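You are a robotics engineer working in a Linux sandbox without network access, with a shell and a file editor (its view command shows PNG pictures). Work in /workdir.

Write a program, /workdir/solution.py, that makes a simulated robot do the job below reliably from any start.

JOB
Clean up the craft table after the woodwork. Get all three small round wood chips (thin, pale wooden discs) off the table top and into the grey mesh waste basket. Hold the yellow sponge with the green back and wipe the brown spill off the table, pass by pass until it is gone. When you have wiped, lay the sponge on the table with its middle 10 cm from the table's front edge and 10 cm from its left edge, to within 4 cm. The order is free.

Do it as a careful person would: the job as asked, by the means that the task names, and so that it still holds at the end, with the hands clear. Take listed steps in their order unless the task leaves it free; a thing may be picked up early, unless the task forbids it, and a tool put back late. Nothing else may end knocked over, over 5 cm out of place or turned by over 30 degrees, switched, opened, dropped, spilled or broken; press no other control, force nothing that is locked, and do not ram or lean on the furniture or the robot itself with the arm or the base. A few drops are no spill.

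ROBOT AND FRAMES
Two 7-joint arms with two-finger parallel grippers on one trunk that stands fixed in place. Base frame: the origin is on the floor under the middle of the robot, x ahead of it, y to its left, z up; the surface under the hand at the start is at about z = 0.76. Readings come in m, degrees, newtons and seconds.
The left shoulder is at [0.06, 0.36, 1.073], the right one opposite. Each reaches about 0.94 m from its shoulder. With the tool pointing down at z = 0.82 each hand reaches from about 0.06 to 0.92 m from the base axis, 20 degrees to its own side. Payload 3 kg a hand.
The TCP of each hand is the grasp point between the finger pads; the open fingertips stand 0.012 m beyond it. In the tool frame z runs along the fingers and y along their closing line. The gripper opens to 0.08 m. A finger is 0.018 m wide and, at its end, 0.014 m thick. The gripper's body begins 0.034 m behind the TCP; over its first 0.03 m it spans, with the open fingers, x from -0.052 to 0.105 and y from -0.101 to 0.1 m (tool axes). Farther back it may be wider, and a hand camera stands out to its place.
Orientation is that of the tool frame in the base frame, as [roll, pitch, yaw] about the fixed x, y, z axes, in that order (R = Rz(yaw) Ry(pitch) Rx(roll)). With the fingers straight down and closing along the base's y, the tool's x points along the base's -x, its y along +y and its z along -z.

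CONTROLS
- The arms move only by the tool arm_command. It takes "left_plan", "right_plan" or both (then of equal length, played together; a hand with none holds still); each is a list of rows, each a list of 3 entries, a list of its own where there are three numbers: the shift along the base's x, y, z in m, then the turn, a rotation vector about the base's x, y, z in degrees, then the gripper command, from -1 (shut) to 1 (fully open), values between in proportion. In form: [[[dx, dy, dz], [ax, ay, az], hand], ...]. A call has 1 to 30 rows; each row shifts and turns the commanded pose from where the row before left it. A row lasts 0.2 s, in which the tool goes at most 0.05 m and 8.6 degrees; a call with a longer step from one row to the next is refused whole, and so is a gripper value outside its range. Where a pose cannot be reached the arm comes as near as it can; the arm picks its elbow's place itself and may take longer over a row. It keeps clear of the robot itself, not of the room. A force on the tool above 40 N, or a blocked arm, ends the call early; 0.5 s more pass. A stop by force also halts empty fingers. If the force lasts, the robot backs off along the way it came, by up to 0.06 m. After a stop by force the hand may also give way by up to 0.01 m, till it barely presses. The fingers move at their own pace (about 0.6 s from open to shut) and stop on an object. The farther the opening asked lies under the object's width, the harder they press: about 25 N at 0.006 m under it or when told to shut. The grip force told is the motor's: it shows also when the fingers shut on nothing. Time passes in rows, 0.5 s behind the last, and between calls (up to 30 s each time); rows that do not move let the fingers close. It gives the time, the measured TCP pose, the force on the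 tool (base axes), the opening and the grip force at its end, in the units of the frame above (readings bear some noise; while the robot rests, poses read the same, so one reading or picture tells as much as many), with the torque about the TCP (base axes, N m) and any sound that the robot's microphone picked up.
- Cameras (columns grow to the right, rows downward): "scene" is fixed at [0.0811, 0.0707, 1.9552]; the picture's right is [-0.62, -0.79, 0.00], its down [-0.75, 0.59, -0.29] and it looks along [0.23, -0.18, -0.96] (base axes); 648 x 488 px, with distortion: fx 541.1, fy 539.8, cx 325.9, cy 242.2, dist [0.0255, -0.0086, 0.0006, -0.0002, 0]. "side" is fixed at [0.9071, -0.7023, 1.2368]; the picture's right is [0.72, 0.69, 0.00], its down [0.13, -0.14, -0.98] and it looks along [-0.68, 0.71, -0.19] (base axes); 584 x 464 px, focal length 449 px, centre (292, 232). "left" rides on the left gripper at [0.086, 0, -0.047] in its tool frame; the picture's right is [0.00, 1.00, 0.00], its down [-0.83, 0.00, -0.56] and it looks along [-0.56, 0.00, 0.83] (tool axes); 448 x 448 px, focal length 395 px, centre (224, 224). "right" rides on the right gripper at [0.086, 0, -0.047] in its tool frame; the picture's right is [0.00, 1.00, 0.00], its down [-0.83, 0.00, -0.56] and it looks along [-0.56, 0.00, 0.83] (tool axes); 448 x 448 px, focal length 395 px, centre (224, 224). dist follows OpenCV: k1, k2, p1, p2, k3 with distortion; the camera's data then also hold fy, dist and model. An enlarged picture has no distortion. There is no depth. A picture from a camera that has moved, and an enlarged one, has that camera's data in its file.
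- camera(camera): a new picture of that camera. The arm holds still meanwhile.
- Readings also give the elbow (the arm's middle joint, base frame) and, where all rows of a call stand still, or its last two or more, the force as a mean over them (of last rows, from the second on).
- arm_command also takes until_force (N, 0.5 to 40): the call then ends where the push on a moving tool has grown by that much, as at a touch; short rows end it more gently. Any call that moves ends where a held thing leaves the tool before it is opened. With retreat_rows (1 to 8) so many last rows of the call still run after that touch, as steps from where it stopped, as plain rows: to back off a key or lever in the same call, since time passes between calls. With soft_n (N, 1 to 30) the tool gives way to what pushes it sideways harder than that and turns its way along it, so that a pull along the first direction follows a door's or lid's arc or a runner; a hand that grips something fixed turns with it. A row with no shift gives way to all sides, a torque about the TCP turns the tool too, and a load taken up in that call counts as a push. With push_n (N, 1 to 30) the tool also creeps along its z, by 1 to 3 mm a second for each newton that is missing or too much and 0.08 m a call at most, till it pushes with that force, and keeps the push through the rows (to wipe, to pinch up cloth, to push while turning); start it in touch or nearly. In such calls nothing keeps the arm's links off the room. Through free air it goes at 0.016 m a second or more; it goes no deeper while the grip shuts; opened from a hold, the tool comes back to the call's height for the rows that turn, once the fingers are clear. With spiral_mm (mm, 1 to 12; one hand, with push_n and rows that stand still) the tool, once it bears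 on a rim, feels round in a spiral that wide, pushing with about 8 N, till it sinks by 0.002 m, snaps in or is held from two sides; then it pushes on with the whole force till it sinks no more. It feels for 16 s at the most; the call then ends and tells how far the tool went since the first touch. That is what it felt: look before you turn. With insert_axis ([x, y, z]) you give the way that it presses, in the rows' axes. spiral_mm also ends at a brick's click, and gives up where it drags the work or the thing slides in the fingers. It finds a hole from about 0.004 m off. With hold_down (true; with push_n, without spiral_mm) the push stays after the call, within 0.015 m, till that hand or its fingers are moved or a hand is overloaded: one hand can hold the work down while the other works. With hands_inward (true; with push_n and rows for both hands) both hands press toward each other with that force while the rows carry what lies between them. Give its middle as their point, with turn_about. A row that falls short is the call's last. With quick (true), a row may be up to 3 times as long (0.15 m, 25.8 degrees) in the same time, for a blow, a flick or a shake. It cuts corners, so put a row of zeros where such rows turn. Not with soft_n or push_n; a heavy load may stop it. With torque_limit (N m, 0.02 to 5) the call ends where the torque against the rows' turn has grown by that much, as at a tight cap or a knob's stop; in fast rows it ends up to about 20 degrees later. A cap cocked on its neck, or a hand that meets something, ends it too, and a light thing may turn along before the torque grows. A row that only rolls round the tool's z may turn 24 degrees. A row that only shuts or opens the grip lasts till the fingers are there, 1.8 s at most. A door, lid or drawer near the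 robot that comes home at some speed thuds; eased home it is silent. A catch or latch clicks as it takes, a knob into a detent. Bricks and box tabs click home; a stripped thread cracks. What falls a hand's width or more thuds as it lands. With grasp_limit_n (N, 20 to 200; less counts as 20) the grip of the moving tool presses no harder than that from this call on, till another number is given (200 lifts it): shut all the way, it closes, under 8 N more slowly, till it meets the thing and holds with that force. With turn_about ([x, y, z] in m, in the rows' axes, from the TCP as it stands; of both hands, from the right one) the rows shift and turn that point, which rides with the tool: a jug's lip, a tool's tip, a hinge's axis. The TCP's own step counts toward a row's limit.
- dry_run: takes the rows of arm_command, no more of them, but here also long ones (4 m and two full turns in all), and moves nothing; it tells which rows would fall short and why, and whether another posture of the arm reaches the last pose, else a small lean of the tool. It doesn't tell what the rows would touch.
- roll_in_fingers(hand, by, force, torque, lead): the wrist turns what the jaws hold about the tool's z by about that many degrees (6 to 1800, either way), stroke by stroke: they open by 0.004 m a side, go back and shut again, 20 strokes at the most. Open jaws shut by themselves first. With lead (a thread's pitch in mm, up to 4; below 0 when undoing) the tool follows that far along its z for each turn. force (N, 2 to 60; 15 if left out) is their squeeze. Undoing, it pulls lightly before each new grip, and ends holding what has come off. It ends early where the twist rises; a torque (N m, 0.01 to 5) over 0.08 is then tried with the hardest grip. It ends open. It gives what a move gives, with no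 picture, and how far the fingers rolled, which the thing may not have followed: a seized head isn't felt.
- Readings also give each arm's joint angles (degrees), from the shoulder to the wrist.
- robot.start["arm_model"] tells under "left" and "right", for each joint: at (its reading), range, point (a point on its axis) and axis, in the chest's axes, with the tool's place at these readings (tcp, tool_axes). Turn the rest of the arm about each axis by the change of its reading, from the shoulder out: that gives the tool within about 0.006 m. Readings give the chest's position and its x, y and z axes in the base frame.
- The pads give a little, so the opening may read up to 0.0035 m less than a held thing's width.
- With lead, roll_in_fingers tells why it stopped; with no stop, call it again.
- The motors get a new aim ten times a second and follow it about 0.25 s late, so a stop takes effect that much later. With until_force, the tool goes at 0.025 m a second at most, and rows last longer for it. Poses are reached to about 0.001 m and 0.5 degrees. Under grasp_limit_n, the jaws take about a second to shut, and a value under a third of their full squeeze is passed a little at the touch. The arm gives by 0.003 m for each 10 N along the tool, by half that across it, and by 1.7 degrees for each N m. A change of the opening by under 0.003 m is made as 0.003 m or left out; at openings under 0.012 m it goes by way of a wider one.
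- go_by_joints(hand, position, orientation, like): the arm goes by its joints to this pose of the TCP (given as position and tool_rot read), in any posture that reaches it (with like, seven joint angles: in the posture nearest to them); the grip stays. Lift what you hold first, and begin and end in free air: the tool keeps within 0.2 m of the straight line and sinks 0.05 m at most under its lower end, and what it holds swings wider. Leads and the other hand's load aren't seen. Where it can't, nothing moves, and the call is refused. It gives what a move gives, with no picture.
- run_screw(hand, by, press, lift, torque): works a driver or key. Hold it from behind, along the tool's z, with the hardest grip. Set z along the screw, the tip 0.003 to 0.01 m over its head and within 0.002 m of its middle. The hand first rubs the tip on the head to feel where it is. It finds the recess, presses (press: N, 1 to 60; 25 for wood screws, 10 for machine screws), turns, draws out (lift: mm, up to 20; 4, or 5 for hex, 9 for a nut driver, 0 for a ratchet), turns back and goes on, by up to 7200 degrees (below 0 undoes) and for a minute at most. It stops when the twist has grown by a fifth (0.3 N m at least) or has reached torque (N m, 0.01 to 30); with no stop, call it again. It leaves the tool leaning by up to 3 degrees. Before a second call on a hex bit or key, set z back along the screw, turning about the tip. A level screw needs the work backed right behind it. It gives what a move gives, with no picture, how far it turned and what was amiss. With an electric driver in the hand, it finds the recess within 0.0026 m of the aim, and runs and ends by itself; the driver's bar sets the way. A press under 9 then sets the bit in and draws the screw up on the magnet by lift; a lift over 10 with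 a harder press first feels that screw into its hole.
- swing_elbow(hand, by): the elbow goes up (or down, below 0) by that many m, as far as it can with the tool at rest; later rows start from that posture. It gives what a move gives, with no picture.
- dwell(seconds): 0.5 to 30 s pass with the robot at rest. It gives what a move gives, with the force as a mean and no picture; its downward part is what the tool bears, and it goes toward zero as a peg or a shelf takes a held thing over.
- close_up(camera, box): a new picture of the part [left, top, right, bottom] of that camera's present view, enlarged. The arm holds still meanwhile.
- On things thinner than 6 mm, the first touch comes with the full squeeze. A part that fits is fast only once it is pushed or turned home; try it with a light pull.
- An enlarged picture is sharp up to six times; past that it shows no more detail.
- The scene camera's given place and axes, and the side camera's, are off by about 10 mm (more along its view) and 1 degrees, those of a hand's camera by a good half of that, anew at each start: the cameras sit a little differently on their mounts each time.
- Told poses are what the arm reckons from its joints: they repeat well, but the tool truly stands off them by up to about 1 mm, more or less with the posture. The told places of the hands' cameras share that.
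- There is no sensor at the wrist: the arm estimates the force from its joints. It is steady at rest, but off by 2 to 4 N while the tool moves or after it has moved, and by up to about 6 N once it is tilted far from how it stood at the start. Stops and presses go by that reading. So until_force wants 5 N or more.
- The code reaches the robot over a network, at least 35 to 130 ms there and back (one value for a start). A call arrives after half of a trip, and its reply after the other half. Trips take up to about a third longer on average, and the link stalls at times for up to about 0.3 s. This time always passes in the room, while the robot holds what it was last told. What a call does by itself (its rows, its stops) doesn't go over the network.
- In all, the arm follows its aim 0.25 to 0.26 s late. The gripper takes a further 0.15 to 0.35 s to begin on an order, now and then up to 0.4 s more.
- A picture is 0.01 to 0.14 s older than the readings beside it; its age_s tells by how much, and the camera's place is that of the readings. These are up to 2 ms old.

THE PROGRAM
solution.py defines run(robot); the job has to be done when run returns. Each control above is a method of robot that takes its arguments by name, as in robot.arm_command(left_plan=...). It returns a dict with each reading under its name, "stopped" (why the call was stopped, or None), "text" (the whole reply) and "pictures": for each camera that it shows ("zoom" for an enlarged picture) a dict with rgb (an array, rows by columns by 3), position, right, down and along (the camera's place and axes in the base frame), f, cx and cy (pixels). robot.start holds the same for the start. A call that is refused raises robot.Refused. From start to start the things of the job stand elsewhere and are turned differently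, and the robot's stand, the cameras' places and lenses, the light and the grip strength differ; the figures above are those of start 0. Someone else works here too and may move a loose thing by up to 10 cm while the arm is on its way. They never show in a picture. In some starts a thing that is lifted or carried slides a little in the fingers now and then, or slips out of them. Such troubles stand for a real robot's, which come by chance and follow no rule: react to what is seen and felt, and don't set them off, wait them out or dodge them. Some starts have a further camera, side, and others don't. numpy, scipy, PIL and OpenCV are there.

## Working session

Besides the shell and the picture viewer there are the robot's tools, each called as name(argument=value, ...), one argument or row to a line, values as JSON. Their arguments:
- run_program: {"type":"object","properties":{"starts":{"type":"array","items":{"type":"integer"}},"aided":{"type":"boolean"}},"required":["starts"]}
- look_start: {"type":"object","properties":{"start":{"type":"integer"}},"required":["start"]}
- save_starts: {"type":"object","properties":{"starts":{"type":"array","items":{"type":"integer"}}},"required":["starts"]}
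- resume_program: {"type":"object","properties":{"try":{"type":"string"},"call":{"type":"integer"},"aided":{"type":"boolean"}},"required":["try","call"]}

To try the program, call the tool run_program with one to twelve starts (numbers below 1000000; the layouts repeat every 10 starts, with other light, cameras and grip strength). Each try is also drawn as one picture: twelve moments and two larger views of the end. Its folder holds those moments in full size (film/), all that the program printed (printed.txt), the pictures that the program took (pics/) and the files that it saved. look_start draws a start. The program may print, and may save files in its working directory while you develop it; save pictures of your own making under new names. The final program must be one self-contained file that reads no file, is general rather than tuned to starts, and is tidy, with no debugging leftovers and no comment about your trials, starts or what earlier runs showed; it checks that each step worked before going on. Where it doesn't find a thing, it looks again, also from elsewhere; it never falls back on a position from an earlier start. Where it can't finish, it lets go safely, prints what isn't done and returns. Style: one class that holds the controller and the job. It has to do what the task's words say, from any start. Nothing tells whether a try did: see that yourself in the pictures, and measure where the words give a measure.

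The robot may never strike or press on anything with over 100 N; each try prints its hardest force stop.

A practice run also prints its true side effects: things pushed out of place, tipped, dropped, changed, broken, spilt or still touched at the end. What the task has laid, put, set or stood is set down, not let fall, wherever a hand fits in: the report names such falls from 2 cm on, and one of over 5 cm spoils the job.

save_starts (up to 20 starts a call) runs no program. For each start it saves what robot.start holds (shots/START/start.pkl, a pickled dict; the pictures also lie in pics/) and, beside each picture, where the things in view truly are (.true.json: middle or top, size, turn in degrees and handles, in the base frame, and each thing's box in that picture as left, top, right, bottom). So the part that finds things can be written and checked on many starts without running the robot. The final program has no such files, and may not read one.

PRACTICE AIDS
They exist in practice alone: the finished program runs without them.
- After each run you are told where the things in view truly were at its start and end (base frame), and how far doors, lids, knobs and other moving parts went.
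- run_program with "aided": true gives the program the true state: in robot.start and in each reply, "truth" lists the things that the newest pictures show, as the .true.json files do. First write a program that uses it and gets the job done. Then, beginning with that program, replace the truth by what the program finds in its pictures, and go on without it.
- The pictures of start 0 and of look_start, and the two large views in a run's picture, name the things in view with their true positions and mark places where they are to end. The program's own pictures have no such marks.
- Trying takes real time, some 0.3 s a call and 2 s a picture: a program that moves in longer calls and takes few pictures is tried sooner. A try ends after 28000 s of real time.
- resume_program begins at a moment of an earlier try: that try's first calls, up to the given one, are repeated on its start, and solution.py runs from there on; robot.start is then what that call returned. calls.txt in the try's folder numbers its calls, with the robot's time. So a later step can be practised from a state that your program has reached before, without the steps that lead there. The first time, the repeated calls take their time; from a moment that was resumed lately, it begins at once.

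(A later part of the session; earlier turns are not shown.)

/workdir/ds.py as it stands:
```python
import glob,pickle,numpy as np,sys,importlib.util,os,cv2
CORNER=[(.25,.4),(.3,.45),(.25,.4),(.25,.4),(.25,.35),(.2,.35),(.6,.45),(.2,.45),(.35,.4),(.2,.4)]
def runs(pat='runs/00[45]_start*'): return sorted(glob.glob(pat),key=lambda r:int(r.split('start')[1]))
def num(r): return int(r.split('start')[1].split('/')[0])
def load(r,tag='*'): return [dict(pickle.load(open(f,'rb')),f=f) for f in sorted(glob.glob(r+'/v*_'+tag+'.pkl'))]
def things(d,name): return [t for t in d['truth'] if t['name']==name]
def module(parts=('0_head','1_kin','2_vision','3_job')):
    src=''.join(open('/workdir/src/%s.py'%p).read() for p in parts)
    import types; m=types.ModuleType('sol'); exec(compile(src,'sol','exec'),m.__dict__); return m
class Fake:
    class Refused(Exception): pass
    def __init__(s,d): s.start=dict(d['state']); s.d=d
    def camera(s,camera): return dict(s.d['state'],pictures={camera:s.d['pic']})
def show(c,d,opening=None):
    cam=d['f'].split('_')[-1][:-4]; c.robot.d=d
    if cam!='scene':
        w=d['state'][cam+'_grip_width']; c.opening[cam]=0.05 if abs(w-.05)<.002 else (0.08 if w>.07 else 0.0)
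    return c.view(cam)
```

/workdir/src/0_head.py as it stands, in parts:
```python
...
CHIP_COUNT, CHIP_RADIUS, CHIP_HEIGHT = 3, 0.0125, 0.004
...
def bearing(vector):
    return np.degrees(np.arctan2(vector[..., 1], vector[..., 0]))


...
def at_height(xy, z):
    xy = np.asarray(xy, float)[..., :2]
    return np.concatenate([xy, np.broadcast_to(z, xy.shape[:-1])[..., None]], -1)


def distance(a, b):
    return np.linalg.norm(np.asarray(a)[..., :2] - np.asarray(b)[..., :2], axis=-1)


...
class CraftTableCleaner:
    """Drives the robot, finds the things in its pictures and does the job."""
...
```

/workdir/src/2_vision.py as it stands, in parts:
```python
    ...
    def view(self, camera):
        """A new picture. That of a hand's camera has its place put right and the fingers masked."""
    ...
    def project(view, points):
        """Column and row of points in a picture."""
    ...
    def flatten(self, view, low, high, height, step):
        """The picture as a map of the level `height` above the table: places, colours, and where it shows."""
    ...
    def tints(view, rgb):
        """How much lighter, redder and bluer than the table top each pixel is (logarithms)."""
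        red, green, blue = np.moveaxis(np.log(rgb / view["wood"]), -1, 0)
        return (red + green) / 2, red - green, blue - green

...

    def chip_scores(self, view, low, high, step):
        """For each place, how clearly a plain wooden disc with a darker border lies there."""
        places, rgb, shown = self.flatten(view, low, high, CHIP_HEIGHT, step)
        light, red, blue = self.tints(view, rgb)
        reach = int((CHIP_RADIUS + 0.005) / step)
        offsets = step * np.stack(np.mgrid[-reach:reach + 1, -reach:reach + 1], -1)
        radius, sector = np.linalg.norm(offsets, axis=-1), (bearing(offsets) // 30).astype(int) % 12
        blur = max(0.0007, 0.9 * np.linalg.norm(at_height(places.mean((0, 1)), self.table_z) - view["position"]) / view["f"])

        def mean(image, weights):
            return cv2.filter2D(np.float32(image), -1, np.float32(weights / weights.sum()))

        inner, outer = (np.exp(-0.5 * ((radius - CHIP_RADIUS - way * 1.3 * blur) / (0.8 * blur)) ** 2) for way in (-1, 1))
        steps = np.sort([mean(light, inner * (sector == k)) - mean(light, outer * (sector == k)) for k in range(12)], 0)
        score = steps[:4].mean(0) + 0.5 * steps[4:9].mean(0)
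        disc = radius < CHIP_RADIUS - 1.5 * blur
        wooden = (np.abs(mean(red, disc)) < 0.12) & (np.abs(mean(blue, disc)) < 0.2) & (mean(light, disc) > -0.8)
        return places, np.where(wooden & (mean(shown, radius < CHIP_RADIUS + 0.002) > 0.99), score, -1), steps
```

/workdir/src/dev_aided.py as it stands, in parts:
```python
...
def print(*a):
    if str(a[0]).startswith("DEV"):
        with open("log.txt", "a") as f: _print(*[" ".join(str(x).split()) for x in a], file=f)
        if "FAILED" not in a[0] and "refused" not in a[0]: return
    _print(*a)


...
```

View /workdir/m.png

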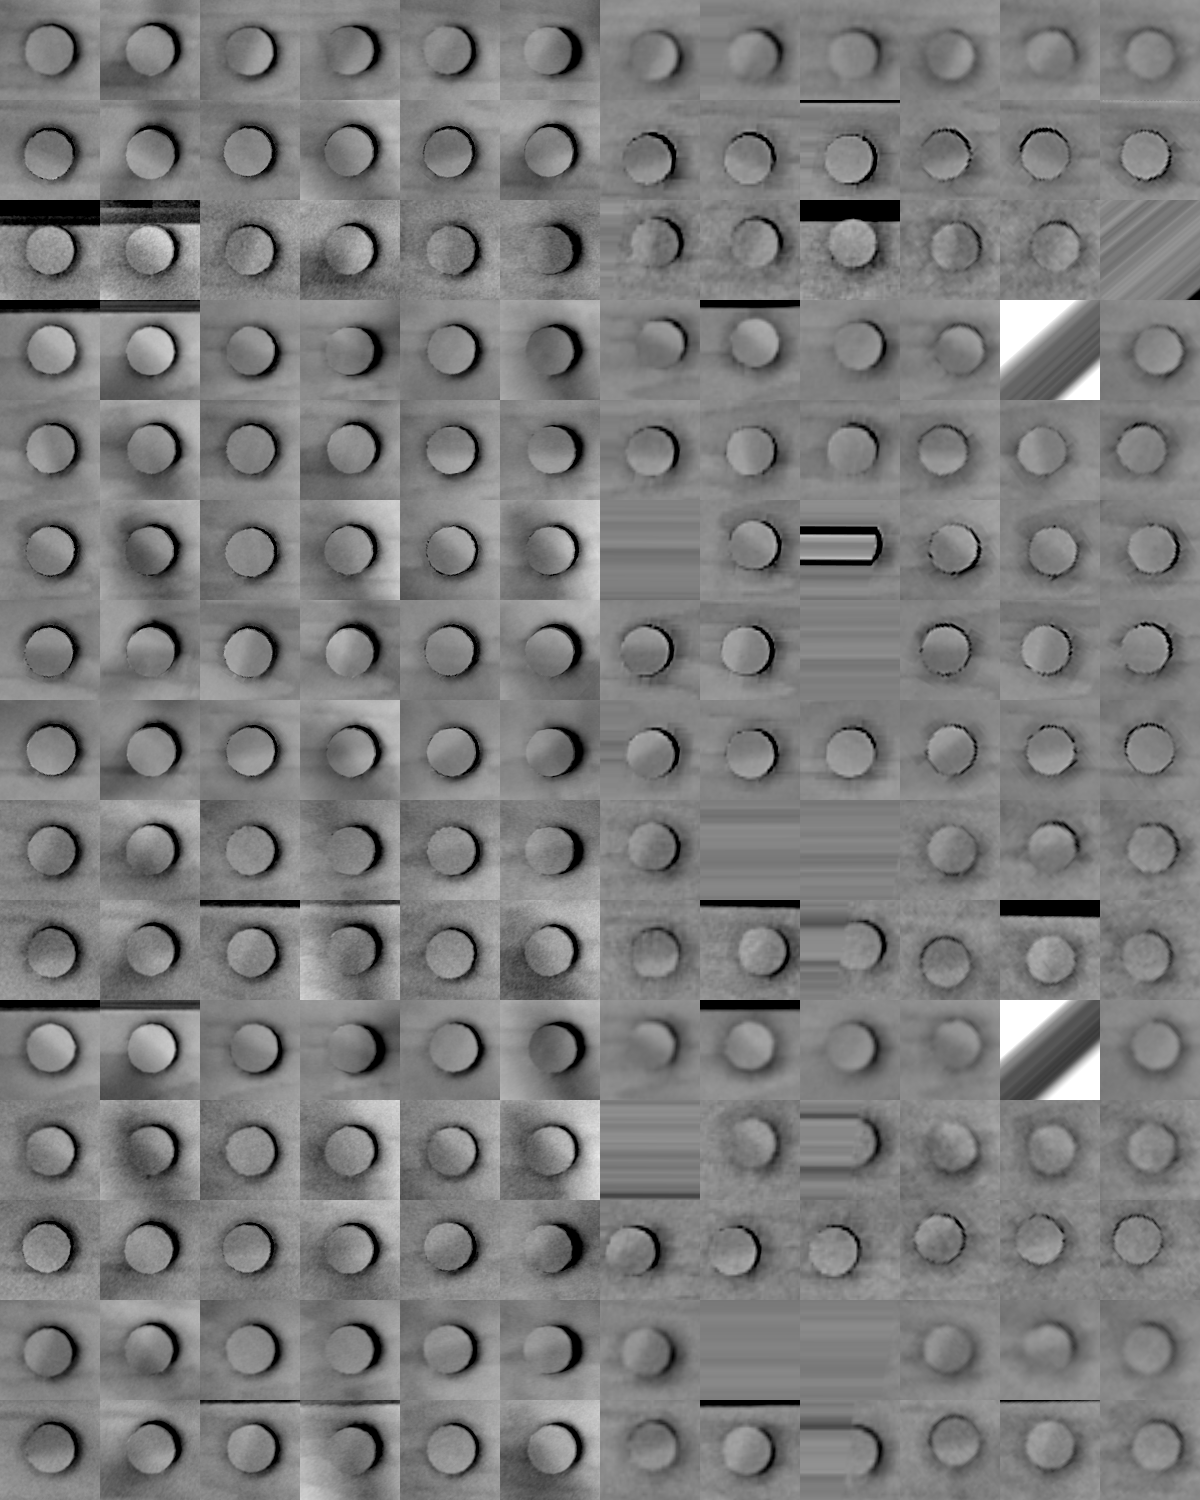

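```bash
cd /workdir; cat > e3.py <<'EOF'
from ds import *
from scipy import ndimage
import time
m=module(); rec=[]
for r in runs():
    D=load(r,'chip_left'); c=m.CraftTableCleaner(Fake(D[0]))
    for d in D: show(c,d)
    cx,cy=CORNER[num(r)%10]; b=np.array(things(load(r,'basket_right')[0],'waste paper basket')[0]['centre'][:2])
    for d in load(r,'*_left'):
        if 'mid' in d['f'] or 'sponge' in d['f']: continue
        v=show(c,d); t0=time.time()
        P,S,st=c.chip_scores(v,(cx-.02,cy-1.0),(cx+.46,cy+.02),.001)
        T=[np.array(t['centre'][:2]) for t in things(d,'wooden disc')]
        pk=(S==ndimage.maximum_filter(S,15))&(S>0)
        for i,j in zip(*np.nonzero(pk)):
            p=P[i,j]; dd=min([m.distance(p,t) for t in T]+[1])
            if m.distance(p,b)<.115: continue
            if dd<.012 or dd>.025: rec.append((d['f'],p-(cx,cy),dd<.012,st[:,i,j].copy(),np.linalg.norm(v['position']-[*p,.76])))
print(time.time()-t0)
pickle.dump(rec,open('/tmp/rec.pkl','wb'))
EOF
time python e3.py; cat > e4.py <<'EOF'
import pickle,numpy as np
rec=pickle.load(open('/tmp/rec.pkl','rb'))
st=np.array([r[3] for r in rec]); T=np.array([r[2] for r in rec]); dist=np.array([r[4] for r in rec])
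for name,f in dict(cur=lambda s:s[:,:4].mean(1)+.5*s[:,4:9].mean(1),low3=lambda s:s[:,:3].mean(1),m15=lambda s:s[:,1:5].mean(1),m26=lambda s:s[:,2:6].mean(1),m28=lambda s:s[:,2:8].mean(1),m06=lambda s:s[:,:6].mean(1)).items():
    s=f(st)
    for lo,hi in ((0,.2),(.2,.4),(.4,1)):
        k=(dist>lo)&(dist<hi)
        print(name,lo,'true',np.sort(s[T&k])[:8].round(3),'false',np.sort(s[~T&k])[::-1][:8].round(3))
s=st[:,1:5].mean(1)
for i in np.argsort(-np.where(T,-9,s))[:25]: print(rec[i][0][10:],rec[i][1].round(3),rec[i][3].round(2))
for i in np.argsort(np.where(T,s,9))[:15]: print('T',rec[i][0][10:],rec[i][1].round(3),rec[i][3].round(2))
EOF
python e4.py
```

```text
0.4978175163269043
cur 0 true [0.017 0.023 0.024 0.036 0.048 0.054 0.055 0.06 ] false [0.063 0.059 0.053 0.049 0.049 0.048 0.047 0.045]
cur 0.2 true [0.    0.003 0.004 0.006 0.007 0.007 0.014 0.024] false [0.116 0.113 0.113 0.104 0.098 0.094 0.086 0.084]
cur 0.4 true [0.    0.001 0.001 0.001 0.005 0.008 0.013 0.013] false [0.394 0.389 0.388 0.366 0.358 0.356 0.354 0.354]
low3 0 true [-0.045 -0.044 -0.038 -0.034 -0.03  -0.03  -0.021 -0.017] false [0.011 0.01  0.01  0.01  0.009 0.008 0.008 0.008]
low3 0.2 true [-0.025 -0.019 -0.018 -0.015 -0.01  -0.008 -0.006 -0.006] false [0.029 0.025 0.021 0.013 0.01  0.01  0.009 0.009]
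low3 0.4 true [-0.035 -0.029 -0.027 -0.024 -0.024 -0.02  -0.017 -0.015] false [0.104 0.102 0.08  0.079 0.077 0.075 0.075 0.072]
m15 0 true [-0.028 -0.025 -0.012 -0.007 -0.004 -0.004 -0.002  0.005] false [0.026 0.026 0.022 0.018 0.015 0.014 0.014 0.013]
m15 0.2 true [-0.018 -0.002 -0.001  0.002  0.002  0.002  0.003  0.004] false [0.052 0.037 0.036 0.035 0.032 0.031 0.022 0.018]
m15 0.4 true [-0.012 -0.01  -0.01  -0.007 -0.002 -0.001 -0.    -0.   ] false [0.151 0.149 0.142 0.131 0.131 0.128 0.127 0.126]
m26 0 true [-0.008 -0.007  0.01   0.011  0.014  0.014  0.017  0.018] false [0.04  0.039 0.033 0.033 0.031 0.031 0.027 0.021]
m26 0.2 true [-0.007  0.002  0.004  0.004  0.005  0.006  0.006  0.006] false [0.096 0.074 0.06  0.046 0.043 0.041 0.041 0.04 ]
m26 0.4 true [0.001 0.002 0.003 0.003 0.003 0.004 0.008 0.009] false [0.249 0.23  0.229 0.215 0.212 0.21  0.205 0.203]
m28 0 true [0.026 0.04  0.041 0.044 0.046 0.048 0.049 0.056] false [0.074 0.063 0.06  0.059 0.056 0.056 0.051 0.05 ]
m28 0.2 true [0.004 0.005 0.005 0.007 0.008 0.008 0.015 0.015] false [0.132 0.128 0.118 0.109 0.106 0.094 0.091 0.072]
m28 0.4 true [0.003 0.007 0.008 0.014 0.014 0.019 0.02  0.021] false [0.471 0.46  0.437 0.428 0.427 0.421 0.409 0.393]
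m06 0 true [-0.023 -0.022 -0.005 -0.003 -0.001 -0.001  0.001  0.002] false [0.026 0.023 0.02  0.019 0.018 0.017 0.017 0.015]
m06 0.2 true [-0.013 -0.003 -0.001  0.001  0.002  0.002  0.003  0.003] false [0.063 0.052 0.039 0.037 0.034 0.034 0.03  0.028]
m06 0.4 true [-0.011 -0.009 -0.005 -0.003 -0.001 -0.001 -0.001  0.002] false [0.165 0.153 0.148 0.145 0.142 0.142 0.141 0.139]
tart3/v25_end_left.pkl [ 0.459 -0.981] [-0.06 -0.04  0.2   0.2   0.25  0.27  0.31  0.31  0.34  0.35  0.39  0.39]
tart1/v20_dropped_left.pkl [ 0.281 -0.969] [0.   0.06 0.14 0.19 0.21 0.21 0.28 0.29 0.31 0.42 0.5  0.56]
tart1/v20_dropped_left.pkl [ 0.147 -1.   ] [0.07 0.11 0.13 0.16 0.16 0.2  0.2  0.22 0.3  0.3  0.3  0.31]
tart1/v10_dropped_left.pkl [ 0.279 -0.926] [-0.13  0.09  0.14  0.14  0.16  0.16  0.18  0.2   0.23  0.24  0.69  0.69]
tart17/v10_dropped_left.pkl [ 0.092 -1.   ] [0.03 0.04 0.16 0.16 0.17 0.2  0.21 0.21 0.23 0.31 0.37 0.37]
tart4/v20_dropped_left.pkl [ 0.277 -0.969] [-0.11  0.08  0.12  0.14  0.16  0.17  0.2   0.21  0.32  0.34  0.39  0.41]
tart6/v21_spill_left.pkl [ 0.101 -0.255] [-0.02 -0.01  0.04  0.21  0.26  0.27  0.3   0.35  0.4   0.41  0.47  0.63]
tart7/v15_dropped_left.pkl [ 0.125 -1.   ] [0.03 0.05 0.13 0.13 0.19 0.2  0.2  0.21 0.23 0.24 0.32 0.32]
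tart19/v03_first_left.pkl [ 0.365 -0.396] [-0.    0.    0.05  0.08  0.36  0.42  0.45  0.49  0.51  0.54  0.6   0.64]
tart2/v15_dropped_left.pkl [ 0.028 -1.   ] [0.01 0.03 0.15 0.15 0.16 0.17 0.18 0.18 0.24 0.25 0.26 0.29]
tart6/v05_survey_left.pkl [ 0.193 -0.883] [-0.01  0.08  0.09  0.15  0.17  0.19  0.23  0.24  0.25  0.27  0.28  0.38]
tart2/v05_survey_left.pkl [ 0.282 -0.722] [0.   0.   0.16 0.16 0.17 0.18 0.19 0.22 0.27 0.28 0.32 0.46]
tart13/v03_first_left.pkl [ 0.361 -0.398] [0.01 0.01 0.06 0.06 0.34 0.35 0.39 0.45 0.48 0.49 0.61 0.61]
tart1/v10_dropped_left.pkl [ 0.284 -0.934] [-0.11  0.03  0.08  0.17  0.19  0.21  0.25  0.26  0.27  0.27  0.28  0.38]
tart1/v03_first_left.pkl [ 0.459 -0.122] [-0.   -0.    0.04  0.04  0.41  0.52  0.79  0.79  0.92  0.97  0.99  1.08]
tart0/v03_first_left.pkl [ 0.367 -0.397] [0.02 0.02 0.04 0.09 0.32 0.36 0.47 0.5  0.52 0.53 0.53 0.6 ]
tart2/v26_end_left.pkl [ 0.145 -1.   ] [0.08 0.11 0.12 0.12 0.12 0.16 0.16 0.17 0.2  0.21 0.21 0.24]
tart15/v03_first_left.pkl [ 0.359 -0.398] [0.02 0.02 0.05 0.07 0.31 0.41 0.43 0.5  0.5  0.54 0.57 0.6 ]
tart4/v05_survey_left.pkl [ 0.013 -0.74 ] [0.02 0.11 0.11 0.11 0.11 0.12 0.15 0.16 0.16 0.17 0.18 0.24]
tart7/v26_end_left.pkl [ 0.382 -0.671] [-0.13 -0.05  0.12  0.19  0.19  0.23  0.3   0.36  0.36  0.37  0.37  0.53]
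tart17/v15_dropped_left.pkl [ 0.006 -0.954] [-0.05  0.04  0.11  0.14  0.15  0.17  0.2   0.23  0.25  0.26  0.28  0.4 ]
tart1/v15_dropped_left.pkl [ 0.28  -0.979] [-0.15  0.02  0.11  0.14  0.16  0.18  0.26  0.27  0.43  0.45  0.53  0.62]
tart7/v20_dropped_left.pkl [ 0.282 -0.918] [-0.17  0.09  0.1   0.11  0.14  0.17  0.17  0.18  0.18  0.23  0.24  0.27]
tart13/v03_first_left.pkl [ 0.1   -0.207] [0.03 0.08 0.11 0.11 0.14 0.16 0.17 0.25 0.3  0.3  0.33 0.5 ]
tart3/v14_dropped_left.pkl [ 0.085 -1.   ] [-0.08 -0.05  0.15  0.15  0.18  0.19  0.19  0.2   0.2   0.2   0.21  0.23]
T tart13/v18_chip_left.pkl [ 0.132 -0.434] [-0.06 -0.05 -0.03 -0.02 -0.02  0.03  0.04  0.23  0.28  0.28  0.29  0.35]
T tart3/v17_chip_left.pkl [ 0.133 -0.435] [-0.05 -0.05 -0.03 -0.02 -0.    0.02  0.04  0.24  0.32  0.36  0.42  0.43]
T tart18/v07_chip_left.pkl [ 0.259 -0.554] [-0.03 -0.03 -0.02 -0.02 -0.    0.02  0.05  0.07  0.25  0.28  0.28  0.3 ]
T tart19/v13_chip_left.pkl [ 0.024 -0.411] [-0.02 -0.02 -0.02 -0.01 -0.    0.07  0.12  0.22  0.37  0.38  0.42  0.43]
T tart3/v04_survey_left.pkl [ 0.222 -0.425] [-0.05 -0.03 -0.03 -0.    0.01  0.03  0.06  0.07  0.1   0.11  0.17  0.19]
T tart13/v04_survey_left.pkl [ 0.223 -0.43 ] [-0.03 -0.01 -0.01 -0.01 -0.01  0.04  0.06  0.1   0.13  0.14  0.2   0.22]
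T tart0/v03_first_left.pkl [ 0.146 -0.44 ] [-0.03 -0.02 -0.02 -0.01  0.01  0.02  0.04  0.08  0.1   0.11  0.12  0.13]
T tart7/v03_first_left.pkl [ 0.124 -0.432] [-0.03 -0.03 -0.02  0.01  0.01  0.04  0.12  0.15  0.16  0.19  0.28  0.35]
T tart0/v13_chip_left.pkl [ 0.142 -0.443] [-0.05 -0.02 -0.01 -0.01  0.02  0.06  0.09  0.14  0.29  0.43  0.45  0.45]
T tart7/v13_chip_left.pkl [ 0.17 -0.47] [-0.05 -0.04 -0.03  0.02  0.03  0.03  0.09  0.28  0.35  0.57  0.62  0.66]
T tart5/v08_chip_left.pkl [ 0.097 -0.397] [-0.04 -0.03 -0.02 -0.02  0.05  0.06  0.1   0.29  0.3   0.48  0.54  0.58]
T tart8/v05_survey_left.pkl [ 0.258 -0.553] [-0.03 -0.03 -0.03 -0.    0.05  0.07  0.09  0.09  0.1   0.12  0.14  0.15]
T tart15/v07_chip_left.pkl [ 0.066 -0.526] [-0.02 -0.02 -0.01  0.01  0.01  0.01  0.05  0.15  0.3   0.32  0.33  0.36]
T tart17/v13_chip_left.pkl [ 0.168 -0.472] [-0.04 -0.04 -0.02  0.02  0.04  0.04  0.08  0.3   0.39  0.54  0.56  0.56]
T tart9/v04_survey_left.pkl [ 0.025 -0.419] [-0.01 -0.01 -0.    0.    0.    0.01  0.01  0.02  0.02  0.02  0.03  0.05]
real	1m53.360s
user	1m53.201s
sys	0m0.948s
```

```bash
cd /workdir; python - <<'EOF'
s=open('src/2_vision.py').read()
i=s.index("    def chip_scores")
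s=s[:i]+'''    def pixel_size(self, view, point):
        return np.linalg.norm(at_height(point, self.table_z) - view["position"]) / view["f"]

    def round_patches(self, view, low, high, step):
        """Places where a wood-coloured patch of a chip's size has a darker border, the clearest first."""
        places, rgb, shown = self.flatten(view, low, high, CHIP_HEIGHT, step)
        light, red, blue = self.tints(view, rgb)
        reach = int((CHIP_RADIUS + 0.005) / step)
        offsets = step * np.stack(np.mgrid[-reach:reach + 1, -reach:reach + 1], -1)
        radius, sector = np.linalg.norm(offsets, axis=-1), bearing(offsets) // 30 % 12
        blur = np.clip(0.9 * self.pixel_size(view, places.mean((0, 1))), 0.0007, 0.002)

        def mean(image, weights):
            return cv2.filter2D(np.float32(image), -1, np.float32(weights / weights.sum()))

        inner, outer = (np.exp(-0.8 * ((radius - CHIP_RADIUS) / blur + aside) ** 2) for aside in (1.3, -1.3))
        steps = np.sort([mean(light, inner * (sector == k)) - mean(light, outer * (sector == k)) for k in range(12)], 0)
        score = steps[:10].mean(0)
        disc, border = radius < CHIP_RADIUS - 1.5 * blur, radius > CHIP_RADIUS + 0.003
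        wooden = (np.abs(red) < 0.14) & (np.abs(blue) < 0.22) & (light > -0.8) & shown
        score[(mean(wooden, disc) < 0.97) | (mean(wooden, border) < 0.55)] = 0
        peaks = (score > 0.02) & (score == ndimage.maximum_filter(score, int(0.015 / step)))
        return places[peaks][np.argsort(-score[peaks])]

    def chip_match(self, view, place):
        """The share of the shading round a place that a chip's top, wall and shadow explain."""
        step = 0.0007
        places, rgb, shown = self.flatten(view, place - 0.022, place + 0.022, CHIP_HEIGHT, step)
        light, red, blue = self.tints(view, cv2.GaussianBlur(rgb, (0, 0), 0.0008 / step))
        foot = place + (view["position"][:2] - place) * CHIP_HEIGHT / (view["position"][2] - self.table_z)
        top = distance(places, place) < CHIP_RADIUS
        beyond = np.minimum(distance(places, place), distance(places, foot)) - CHIP_RADIUS
        shapes = [top, (beyond < 0) & ~top] + [(beyond >= 0) * np.exp(-np.abs(beyond) / fade) for fade in (0.001, 0.003)]
        blur = np.hypot(0.0008, 0.7 * self.pixel_size(view, place)) / step
        shapes = [cv2.GaussianBlur(np.float32(shape), (0, 0), blur) for shape in shapes]
        other = (np.abs(red) > 0.14) | (np.abs(blue) > 0.22) | (light < np.median(light[top]) - 0.3)
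        other = ndimage.binary_dilation(other & (beyond > 0.004) | ~shown, iterations=7) & ~top
        used = (beyond < 0.007) & ~other
        x, y = 100 * (places[used] - place).T
        terms = np.stack([x ** 0, x, y, x * x, x * y, y * y] + [shape[used] for shape in shapes], 1)
        plain, full = (np.var(light[used] - terms[:, :n] @ np.linalg.lstsq(terms[:, :n], light[used], rcond=None)[0])
                       for n in (6, 10))
        return (1 - full / (plain + 2e-5)) * plain / (plain + 2e-5), used.sum() / (beyond < 0.007).sum(), plain ** .5
'''
open('src/2_vision.py','w').write(s)
EOF
cat > e3.py <<'EOF'
from ds import *
from scipy import ndimage
import time
m=module(); rec=[]; miss=[]
def through(v,p,b):
    z=np.linspace(0,.29,12); q=p+(v['position'][:2]-p)*(z/(v['position'][2]-.76))[:,None]
    return (m.distance(q,b)<.108+.022*z/.29+.012).any()
for r in runs():
    D=load(r,'chip_left'); c=m.CraftTableCleaner(Fake(D[0]))
    for d in D: show(c,d)
    cx,cy=CORNER[num(r)%10]; b=np.array(things(load(r,'basket_right')[0],'waste paper basket')[0]['centre'][:2])
    for d in load(r,'*_left'):
        if 'mid' in d['f'] or 'sponge' in d['f'] or 'dropped' in d['f']: continue
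        v=show(c,d); t0=time.time()
        Q=c.round_patches(v,(cx-.02,cy-1.0),(cx+.46,cy+.02),.001)
        T=[np.array(t['centre'][:2]) for t in things(d,'wooden disc')]
        for p in Q:
            dd=min([m.distance(p,t) for t in T]+[1])
            if through(v,p,b): continue
            if dd<.011 or dd>.02: rec.append((d['f'],p-(cx,cy),dd<.011,c.chip_match(v,p),np.linalg.norm(v['position']-[*p,.76])))
        for t in T:
            if not through(v,t,b) and c.flatten(v,t-.013,t+.013,.004,.002)[2].all() and min([m.distance(p,t) for p in Q]+[1])>.011: print('miss',d['f'],t,c.project(v,[*t,.764]))
print(time.time()-t0)
pickle.dump(rec,open('/tmp/rec.pkl','wb'))
EOF
time python e3.py; cat > e4.py <<'EOF'
import pickle,numpy as np
rec=pickle.load(open('/tmp/rec.pkl','rb'))
st=np.array([r[3] for r in rec]); T=np.array([r[2] for r in rec]); dist=np.array([r[4] for r in rec])
s=st[:,0]; print(T.sum(),(~T).sum(),np.percentile(s[T],[5,25,50]))
for i in np.argsort(-np.where(T,-9,s))[:15]: print(rec[i][0][10:],rec[i][1].round(3),st[i].round(3),dist[i].round(2))
for i in np.argsort(np.where(T,s,9))[:15]: print('T',rec[i][0][10:],rec[i][1].round(3),st[i].round(3),dist[i].round(2))
EOF
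python e4.py
```

```text
miss runs/005_start3/v03_first_left.pkl [0.269 0.186] [199.58963928  53.26652638]
miss runs/005_start13/v03_first_left.pkl [0.269 0.186] [198.88250282  51.4245795 ]
miss runs/005_start17/v03_first_left.pkl [ 0.369 -0.021] [ 69.96032665 123.24070119]
miss runs/005_start17/v03_first_left.pkl [0.323 0.02 ] [94.74854188 92.34737661]
0.4880032539367676
238 8483 [0.51509217 0.71815432 0.82218534]
tart19/v04_survey_left.pkl [ 0.429 -0.094] [0.917 0.783 0.254] 0.64
tart18/v21_spill_left.pkl [ 0.435 -0.098] [0.917 0.691 0.262] 0.6
tart18/v25_end_left.pkl [ 0.435 -0.098] [0.913 0.687 0.254] 0.6
tart8/v25_end_left.pkl [ 0.434 -0.098] [0.91  0.676 0.334] 0.6
tart15/v21_spill_left.pkl [ 0.435 -0.101] [0.907 0.684 0.269] 0.6
tart3/v24_end_left.pkl [ 0.431 -0.093] [0.903 0.734 0.332] 0.6
tart15/v25_end_left.pkl [ 0.436 -0.1  ] [0.901 0.678 0.263] 0.6
tart13/v29_end_left.pkl [ 0.43  -0.097] [0.9   0.605 0.291] 0.59
tart13/v04_survey_left.pkl [ 0.432 -0.097] [0.898 0.78  0.222] 0.63
tart4/v04_survey_left.pkl [ 0.434 -0.096] [0.896 0.782 0.298] 0.63
tart2/v04_survey_left.pkl [ 0.431 -0.096] [0.895 0.786 0.306] 0.64
tart18/v04_survey_left.pkl [ 0.436 -0.099] [0.891 0.778 0.206] 0.64
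tart3/v04_survey_left.pkl [ 0.43  -0.092] [0.889 0.779 0.292] 0.64
tart6/v04_survey_left.pkl [ 0.437 -0.1  ] [0.888 0.787 0.434] 0.67
tart0/v04_survey_left.pkl [ 0.439 -0.096] [0.884 0.774 0.216] 0.64
T tart9/v05_survey_left.pkl [ 0.016 -0.404] [0.02  0.78  0.125] 0.51
T tart13/v08_chip_left.pkl [ 0.009 -0.218] [0.036 0.738 0.069] 0.12
T tart9/v03_first_left.pkl [ 0.014 -0.412] [0.099 0.807 0.042] 0.69
T tart2/v03_first_left.pkl [ 0.005 -0.272] [0.212 0.758 0.173] 0.65
T tart9/v03_first_left.pkl [ 0.196 -0.282] [0.214 1.    0.047] 0.63
T tart19/v03_first_left.pkl [ 0.192 -0.286] [0.291 1.    0.046] 0.62
T tart2/v04_survey_left.pkl [ 0.007 -0.271] [0.36  0.768 0.119] 0.51
T tart7/v03_first_left.pkl [ 0.123 -0.433] [0.37  1.    0.066] 0.66
T tart15/v05_survey_left.pkl [ 0.065 -0.526] [0.479 1.    0.046] 0.53
T tart1/v03_first_left.pkl [ 0.209 -0.464] [0.484 1.    0.058] 0.67
T tart4/v07_chip_left.pkl [ 0.238 -0.384] [0.488 0.81  0.142] 0.28
T tart0/v03_first_left.pkl [ 0.146 -0.441] [0.493 1.    0.048] 0.67
T tart1/v05_survey_left.pkl [ 0.206 -0.466] [0.519 1.    0.056] 0.53
T tart6/v03_first_left.pkl [ 0.094 -0.407] [0.52  1.    0.074] 0.7
T tart3/v03_first_left.pkl [ 0.221 -0.427] [0.527 1.    0.053] 0.68
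real	1m38.998s
user	2m8.217s
sys	0m3.306s
```

```bash
cd /workdir; python - <<'EOF'
s=open('src/2_vision.py').read()
i=s.index("    def round_patches")
s=s[:i]+'''    def round_patches(self, view, low, high, step):
        """Places where a wood-coloured patch of a chip's size has a darker border, the clearest first."""
        places, rgb, shown = self.flatten(view, low, high, CHIP_HEIGHT, step)
        light, red, blue = self.tints(view, rgb)
        reach = int((CHIP_RADIUS + 0.009) / step)
        offsets = step * np.stack(np.mgrid[-reach:reach + 1, -reach:reach + 1], -1)
        radius, sector = np.linalg.norm(offsets, axis=-1), bearing(offsets) // 30 % 12
        blur = np.clip(0.9 * self.pixel_size(view, places.mean((0, 1))), 0.0007, 0.0016)

        def mean(image, weights):
            return cv2.filter2D(np.float32(image), -1, np.float32(weights / weights.sum()))

        def ring(at, width):
            return np.array([mean(light, np.exp(-0.8 * ((radius - at) / width) ** 2) * (sector == k)) for k in range(12)])

        inner, edge, outer = ring(CHIP_RADIUS - 1.3 * blur, blur), ring(CHIP_RADIUS + 1.3 * blur, blur), ring(CHIP_RADIUS + 0.0065, 0.0013)
        steps = np.sort(inner - edge, 0)
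        ridge = np.sort(outer - edge, 0)
        both = np.sort((outer + inner) / 2 - edge - 0.5 * np.maximum(outer - inner, 0), 0)
        score = steps[:10].mean(0)
        disc, border = radius < CHIP_RADIUS - 2 * blur, (radius > CHIP_RADIUS + 0.004) & (radius < CHIP_RADIUS + 0.009)
        wooden = (np.abs(red) < 0.14) & (np.abs(blue) < 0.22) & (light > -0.8) & shown
        share = mean(wooden, border)
        score[(mean(wooden, disc) < 0.97) | (share < 0.55)] = 0
        rough = np.sqrt(np.abs(mean(light ** 2, disc) - mean(light, disc) ** 2))
        peaks = (score > 0.02) & (score == ndimage.maximum_filter(score, int(0.015 / step)))
        return [(places[i, j], dict(steps=steps[:, i, j], ridge=ridge[:, i, j], both=both[:, i, j], share=share[i, j], rough=rough[i, j])) for i, j in zip(*np.nonzero(peaks))]
'''
open('src/2_vision.py','w').write(s)
s=open('e3.py').read()
s=s.replace("for p in Q:","for p,F in Q:").replace("c.chip_match(v,p)","{k:np.array(x) for k,x in F.items()}").replace("for p in Q]","for p,F in Q]").replace("if 'mid' in","if 'first' in d['f'] or 'mid' in")
open('e3.py','w').write(s)
EOF
time python e3.py; cat > e4.py <<'EOF'
import pickle,numpy as np
rec=pickle.load(open('/tmp/rec.pkl','rb'))
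F={k:np.array([r[3][k] for r in rec]) for k in rec[0][3]}; T=np.array([r[2] for r in rec]); dist=np.array([r[4] for r in rec])
st,ri,bo=F['steps'],F['ridge'],F['both']
print(T.sum(),(~T).sum(),'rough',np.percentile(F['rough'][T],[50,90,99,100]),'share',np.sort(F['share'][T])[:8])
C=dict(st=st[:,:10].mean(1),st28=st[:,2:8].mean(1),ri=ri[:,4:].mean(1),ri6=ri[:,5:9].mean(1),bo=bo[:,3:9].mean(1),mn=np.minimum(st[:,2:8].mean(1),ri[:,4:10].mean(1)),
 cl=np.minimum(np.clip(st,-.1,.1).mean(1),np.clip(ri[:,4:],-.1,.1).mean(1)))
for n,s in C.items():
  s=np.where(F['rough']<.09,s,0)
  for lo,hi in ((0,.2),(.2,.4),(.4,1)):
    k=(dist>lo)&(dist<hi)
    print(n,lo,'true',np.sort(s[T&k])[:8].round(3),'false',np.sort(s[~T&k])[::-1][[0,1,2,3,5,10,20]].round(3))
s=np.where(F['rough']<.09,C['cl'],0)
for i in np.argsort(-np.where(T,-9,s))[:15]: print(rec[i][0][10:],rec[i][1].round(3),s[i].round(3),F['rough'][i].round(3),F['share'][i].round(2),dist[i].round(2))
for i in np.argsort(np.where(T,s,9))[:10]: print('T',rec[i][0][10:],rec[i][1].round(3),s[i].round(3),F['rough'][i].round(3),F['share'][i].round(2),dist[i].round(2))
EOF
python e4.py
```

```text
0.7952015399932861
204 6427 rough [0.03884193 0.06116478 0.08963823 0.10581335] share [0.6510067  0.6694631  0.67449665 0.67785233 0.6895973  0.69463086
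 0.69630873 0.70302016]
st 0 true [0.    0.    0.069 0.084 0.093 0.095 0.095 0.095] false [0.085 0.078 0.077 0.076 0.067 0.059 0.045]
st 0.2 true [0.056 0.08  0.089 0.09  0.098 0.101 0.104 0.107] false [0.109 0.101 0.096 0.087 0.066 0.059 0.052]
st 0.4 true [0.035 0.039 0.039 0.04  0.04  0.041 0.043 0.044] false [0.536 0.535 0.517 0.508 0.471 0.441 0.38 ]
st28 0 true [0.    0.    0.015 0.043 0.045 0.046 0.049 0.053] false [0.074 0.063 0.06  0.06  0.054 0.032 0.02 ]
st28 0.2 true [0.015 0.032 0.044 0.048 0.052 0.061 0.063 0.065] false [0.063 0.055 0.055 0.052 0.028 0.019 0.015]
st28 0.4 true [0.011 0.021 0.025 0.028 0.03  0.031 0.032 0.037] false [0.473 0.461 0.438 0.428 0.41  0.382 0.297]
ri 0 true [0.    0.    0.208 0.221 0.227 0.227 0.229 0.233] false [0.151 0.151 0.148 0.125 0.118 0.096 0.07 ]
ri 0.2 true [0.141 0.19  0.191 0.198 0.237 0.238 0.254 0.261] false [0.16  0.147 0.145 0.145 0.118 0.057 0.036]
ri 0.4 true [-0.005  0.067  0.069  0.071  0.071  0.075  0.077  0.077] false [0.853 0.737 0.732 0.732 0.708 0.671 0.612]
ri6 0 true [0.    0.    0.132 0.158 0.16  0.176 0.181 0.187] false [0.037 0.03  0.028 0.028 0.026 0.014 0.01 ]
ri6 0.2 true [0.095 0.122 0.158 0.162 0.169 0.183 0.194 0.195] false [0.025 0.024 0.024 0.024 0.021 0.017 0.012]
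ri6 0.4 true [-0.025  0.055  0.056  0.059  0.059  0.06   0.06   0.06 ] false [0.449 0.372 0.368 0.359 0.338 0.29  0.257]
bo 0 true [0.    0.    0.08  0.084 0.086 0.09  0.09  0.091] false [0.029 0.024 0.015 0.013 0.012 0.006 0.002]
bo 0.2 true [0.05  0.081 0.083 0.092 0.099 0.102 0.103 0.103] false [0.011 0.01  0.008 0.007 0.005 0.004 0.002]
bo 0.4 true [-0.016  0.041  0.043  0.044  0.045  0.046  0.047  0.047] false [0.415 0.41  0.399 0.357 0.341 0.291 0.258]
mn 0 true [0.    0.    0.015 0.043 0.045 0.046 0.049 0.053] false [0.027 0.023 0.018 0.016 0.011 0.007 0.003]
mn 0.2 true [0.015 0.032 0.044 0.048 0.052 0.061 0.063 0.065] false [0.02  0.015 0.013 0.011 0.01  0.008 0.005]
mn 0.4 true [-0.026  0.021  0.025  0.028  0.03   0.031  0.032  0.037] false [0.422 0.418 0.408 0.395 0.392 0.325 0.282]
cl 0 true [0.    0.    0.03  0.031 0.046 0.047 0.048 0.048] false [0.046 0.041 0.033 0.033 0.032 0.03  0.026]
cl 0.2 true [0.036 0.039 0.046 0.049 0.051 0.053 0.054 0.054] false [0.037 0.036 0.034 0.034 0.033 0.03  0.026]
cl 0.4 true [-0.005  0.035  0.041  0.043  0.043  0.044  0.045  0.047] false [0.071 0.068 0.066 0.063 0.062 0.058 0.055]
tart15/v04_survey_left.pkl [ 0.459 -0.132] 0.071 0.041 0.89 0.65
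tart6/v04_survey_left.pkl [ 0.46  -0.131] 0.068 0.036 0.74 0.68
tart0/v04_survey_left.pkl [ 0.459 -0.124] 0.066 0.037 0.83 0.65
tart6/v05_survey_left.pkl [-0.02  -0.411] 0.063 0.022 0.95 0.51
tart6/v05_survey_left.pkl [-0.02  -0.437] 0.063 0.025 0.93 0.51
tart5/v04_survey_left.pkl [ 0.459 -0.131] 0.062 0.044 0.76 0.65
tart2/v04_survey_left.pkl [-0.02  -0.022] 0.061 0.027 0.96 0.54
tart18/v04_survey_left.pkl [ 0.46  -0.131] 0.06 0.049 0.89 0.65
tart6/v21_spill_left.pkl [ 0.46  -0.132] 0.06 0.024 0.73 0.63
tart2/v04_survey_left.pkl [-0.02  -0.031] 0.058 0.029 0.96 0.54
tart3/v05_survey_left.pkl [ 0.104 -0.291] 0.058 0.011 0.81 0.51
tart4/v25_end_left.pkl [ 0.359 -0.042] 0.057 0.068 0.73 0.57
tart13/v29_end_left.pkl [ 0.357 -0.043] 0.057 0.054 0.66 0.56
tart6/v05_survey_left.pkl [-0.02  -0.527] 0.057 0.035 0.95 0.53
tart7/v04_survey_left.pkl [ 0.416 -0.119] 0.056 0.031 0.57 0.62
T tart9/v05_survey_left.pkl [ 0.016 -0.404] -0.005 0.062 0.7 0.51
T tart15/v18_chip_left.pkl [ 0.067 -0.526] 0.0 0.096 1.0 0.14
T tart13/v08_chip_left.pkl [ 0.009 -0.218] 0.0 0.106 1.0 0.12
T tart13/v18_chip_left.pkl [ 0.132 -0.433] 0.03 0.043 1.0 0.12
T tart3/v17_chip_left.pkl [ 0.132 -0.435] 0.031 0.032 1.0 0.14
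T tart3/v04_survey_left.pkl [ 0.223 -0.426] 0.035 0.041 1.0 0.58
T tart18/v07_chip_left.pkl [ 0.259 -0.554] 0.036 0.034 1.0 0.38
T tart8/v07_chip_left.pkl [ 0.257 -0.553] 0.039 0.035 0.69 0.37
T tart8/v05_survey_left.pkl [ 0.259 -0.554] 0.041 0.04 1.0 0.56
T tart13/v04_survey_left.pkl [ 0.223 -0.431] 0.043 0.041 1.0 0.57
real	2m19.891s
user	2m17.201s
sys	0m3.396s
```

```bash
cd /workdir; python - <<'EOF'
s=open('src/2_vision.py').read()
i=s.index("    def round_patches")
s=s[:i]+'''    def discs(self, view, low, high, step):
        """(place, score) of each wood-coloured patch of a chip's size with a dark line round it."""
        margin = CHIP_RADIUS + 0.009
        places, rgb, shown = self.flatten(view, np.subtract(low, margin), np.add(high, margin), CHIP_HEIGHT, step)
        light, red, blue = self.tints(view, rgb)
        reach = int(margin / step)
        offsets = step * np.stack(np.mgrid[-reach:reach + 1, -reach:reach + 1], -1)
        radius, sector = np.linalg.norm(offsets, axis=-1), bearing(offsets) // 30 % 12
        blur = np.clip(0.9 * self.pixel_size(view, places.mean((0, 1))), 0.0007, 0.0016)

        def mean(image, weights):
            return cv2.filter2D(np.float32(image), -1, np.float32(weights / weights.sum()))[reach:-reach, reach:-reach]

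        def ring(at, width):
            return np.array([mean(light, np.exp(-0.8 * ((radius - at) / width) ** 2) * (sector == k)) for k in range(12)])

        inner, line = ring(CHIP_RADIUS - 1.3 * blur, blur), ring(CHIP_RADIUS + 1.3 * blur, blur)
        depth = np.sort(np.minimum(inner, (inner + ring(CHIP_RADIUS + 0.0065, 0.0013)) / 2) - line, 0)
        score = np.minimum(depth[1:10], 0.2).mean(0)
        wooden = (np.abs(red) < 0.14) & (np.abs(blue) < 0.22) & (light > -0.9) & shown
        top, border = radius < CHIP_RADIUS - 2 * blur, (radius > CHIP_RADIUS + 0.004) & (radius < margin)
        score[(mean(wooden, top) < 0.97) | (mean(wooden, border) < 0.55)] = 0
        peaks = (score > 0.015) & (score == ndimage.maximum_filter(score, int(0.025 / step)))
        return [(places[i + reach, j + reach], score[i, j], depth[:, i, j].copy()) for i, j in zip(*np.nonzero(peaks))]
'''
open('src/2_vision.py','w').write(s)
s=open('e3.py').read()
s=s.replace("round_patches(v,(cx-.02,cy-1.0),(cx+.46,cy+.02),.001)","discs(v,(cx-.005,cy-.9),(cx+.45,cy+.005),.001)").replace("for p,F in Q:","for p,S,F in Q:").replace("{k:np.array(x) for k,x in F.items()}","(S,F)").replace("for p,F in Q]","for p,S,F in Q]")
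open('e3.py','w').write(s)
EOF
time python e3.py; cat > e4.py <<'EOF'
import pickle,numpy as np
rec=pickle.load(open('/tmp/rec.pkl','rb'))
s=np.array([r[3][0] for r in rec]); T=np.array([r[2] for r in rec]); dist=np.array([r[4] for r in rec])
print(T.sum(),(~T).sum())
for lo,hi in ((0,.2),(.2,.4),(.4,1)):
    k=(dist>lo)&(dist<hi)
    print(lo,'true',np.sort(s[T&k])[:8].round(3),'false',np.sort(s[~T&k])[::-1][:8].round(3))
for i in np.argsort(-np.where(T,-9,s))[:25]: print(rec[i][0][10:],rec[i][1].round(3),s[i].round(3),rec[i][3][1].round(2),dist[i].round(2))
for i in np.argsort(np.where(T,s,9))[:6]: print('T',rec[i][0][10:],rec[i][1].round(3),s[i].round(3),rec[i][3][1].round(2),dist[i].round(2))
print('true top',np.sort([r[3][1][-1] for r in rec if r[2] and r[4]>.4])[-5:])
EOF
python e4.py
```

```text
0.7382376194000244
202 1729
0 true [0.059 0.065 0.071 0.072 0.075 0.076 0.076 0.078] false [0.025 0.016 0.016 0.016]
0.2 true [0.053 0.06  0.071 0.079 0.08  0.081 0.084 0.085] false [0.024 0.021 0.02  0.02  0.02  0.019 0.018 0.017]
0.4 true [0.036 0.038 0.039 0.039 0.041 0.041 0.044 0.045] false [0.104 0.102 0.102 0.101 0.1   0.1   0.1   0.098]
tart1/v04_survey_left.pkl [ 0.366 -0.041] 0.104 [-0.18 -0.03 -0.02 -0.01 -0.    0.25  0.32  0.49  0.6   0.8   1.    1.06] 0.61
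tart13/v29_end_left.pkl [ 0.356 -0.042] 0.102 [-0.11 -0.03 -0.02 -0.01 -0.    0.18  0.22  0.34  0.51  0.58  0.64  0.67] 0.56
tart6/v04_survey_left.pkl [ 0.363 -0.044] 0.102 [-0.22 -0.03 -0.03 -0.02 -0.01  0.28  0.54  0.71  0.8   0.83  0.84  1.08] 0.63
tart6/v25_end_left.pkl [ 0.363 -0.045] 0.101 [-0.22 -0.02 -0.02 -0.02 -0.02  0.19  0.59  0.61  0.61  0.9   0.98  1.16] 0.59
tart7/v25_end_left.pkl [ 0.359 -0.042] 0.1 [-0.21 -0.05 -0.04 -0.01 -0.    0.21  0.35  0.53  0.56  0.77  0.78  1.02] 0.57
tart7/v04_survey_left.pkl [ 0.359 -0.042] 0.1 [-0.15 -0.04 -0.03 -0.02 -0.01  0.19  0.2   0.3   0.32  0.53  0.68  0.87] 0.6
tart4/v25_end_left.pkl [ 0.358 -0.042] 0.1 [-0.14 -0.03 -0.02 -0.01 -0.01  0.17  0.29  0.32  0.43  0.6   0.63  0.93] 0.57
tart15/v25_end_left.pkl [ 0.361 -0.044] 0.098 [-0.13 -0.05 -0.03 -0.02 -0.01  0.19  0.2   0.3   0.35  0.5   0.56  0.65] 0.57
tart5/v04_survey_left.pkl [ 0.361 -0.044] 0.096 [-0.13 -0.02 -0.02 -0.01 -0.01  0.13  0.21  0.33  0.38  0.56  0.61  1.01] 0.61
tart19/v29_end_left.pkl [ 0.355 -0.038] 0.096 [-0.13 -0.03 -0.02 -0.02 -0.02  0.15  0.27  0.34  0.5   0.56  0.61  0.76] 0.57
tart1/v25_end_left.pkl [ 0.365 -0.041] 0.095 [-0.19 -0.07 -0.02 -0.02 -0.    0.17  0.21  0.53  0.55  0.57  0.7   1.09] 0.58
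tart17/v04_survey_left.pkl [ 0.359 -0.052] 0.094 [-0.14 -0.04 -0.03 -0.01 -0.01  0.15  0.19  0.36  0.37  0.65  0.72  0.97] 0.62
tart0/v24_end_left.pkl [ 0.362 -0.041] 0.088 [-0.13 -0.02 -0.01 -0.01 -0.01  0.08  0.17  0.25  0.45  0.56  0.59  0.79] 0.57
tart8/v04_survey_left.pkl [ 0.359 -0.042] 0.088 [-0.14 -0.03 -0.02 -0.01  0.    0.04  0.28  0.4   0.48  0.69  0.77  0.8 ] 0.61
tart9/v04_survey_left.pkl [ 0.367 -0.042] 0.088 [-0.12 -0.02 -0.02 -0.02 -0.01  0.06  0.23  0.33  0.4   0.66  0.7   0.73] 0.61
tart9/v25_end_left.pkl [ 0.366 -0.042] 0.087 [-0.15 -0.04 -0.03 -0.02 -0.01  0.07  0.25  0.46  0.58  0.59  0.73  0.84] 0.57
tart6/v04_survey_left.pkl [ 0.109 -0.233] 0.087 [-0.17 -0.06 -0.03 -0.01  0.    0.09  0.19  0.23  0.26  0.28  0.33  0.41] 0.51
tart2/v04_survey_left.pkl [ 0.356 -0.04 ] 0.086 [-0.12 -0.03 -0.03 -0.02  0.    0.06  0.26  0.27  0.39  0.72  0.84  0.88] 0.61
tart18/v25_end_left.pkl [ 0.36  -0.043] 0.085 [-0.08 -0.03 -0.02 -0.01 -0.    0.03  0.23  0.45  0.45  0.51  0.54  0.65] 0.57
tart13/v04_survey_left.pkl [ 0.357 -0.042] 0.085 [-0.11 -0.02 -0.02 -0.01 -0.    0.03  0.18  0.22  0.36  0.45  0.52  0.58] 0.6
tart4/v04_survey_left.pkl [ 0.359 -0.041] 0.083 [-0.17 -0.03 -0.02 -0.01  0.    0.01  0.24  0.38  0.62  0.66  0.7   1.01] 0.61
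tart3/v04_survey_left.pkl [ 0.355 -0.037] 0.082 [-0.14 -0.03 -0.03 -0.01  0.01  0.04  0.16  0.29  0.31  0.69  0.7   0.8 ] 0.61
tart0/v04_survey_left.pkl [ 0.363 -0.043] 0.08 [-0.24 -0.04 -0.01 -0.01 -0.01 -0.01  0.23  0.4   0.4   0.53  0.61  0.72] 0.61
tart17/v04_survey_left.pkl [ 0.434 -0.106] 0.078 [-0.28 -0.06 -0.01 -0.   -0.    0.    0.18  0.47  0.56  0.59  0.9   0.9 ] 0.65
tart15/v04_survey_left.pkl [ 0.36  -0.046] 0.078 [-0.28 -0.07 -0.02 -0.01 -0.    0.    0.24  0.24  0.34  0.5   0.62  0.67] 0.61
T tart9/v04_survey_left.pkl [ 0.197 -0.484] 0.036 [-0.06 -0.01 -0.    0.02  0.03  0.03  0.04  0.05  0.06  0.1   0.1   0.1 ] 0.59
T tart13/v05_survey_left.pkl [ 0.223 -0.427] 0.038 [-0.01 -0.01 -0.01  0.    0.01  0.04  0.05  0.08  0.09  0.09  0.09  0.11] 0.51
T tart18/v05_survey_left.pkl [ 0.05  -0.418] 0.039 [-0.02 -0.01  0.02  0.02  0.04  0.04  0.05  0.05  0.06  0.08  0.08  0.08] 0.5
T tart18/v05_survey_left.pkl [ 0.259 -0.555] 0.039 [-0.02 -0.01 -0.01  0.02  0.02  0.02  0.04  0.07  0.08  0.12  0.12  0.15] 0.56
T tart0/v05_survey_left.pkl [ 0.256 -0.486] 0.041 [-0.03 -0.01  0.01  0.01  0.02  0.03  0.06  0.06  0.08  0.1   0.11  0.12] 0.54
T tart15/v05_survey_left.pkl [ 0.066 -0.525] 0.041 [-0.03 -0.02 -0.01  0.02  0.03  0.05  0.06  0.06  0.08  0.11  0.14  0.15] 0.53
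true top [0.35106534 0.35591823 0.4443459  0.51828176 0.57099724]
real	2m7.285s
user	2m4.583s
sys	0m3.341s
```

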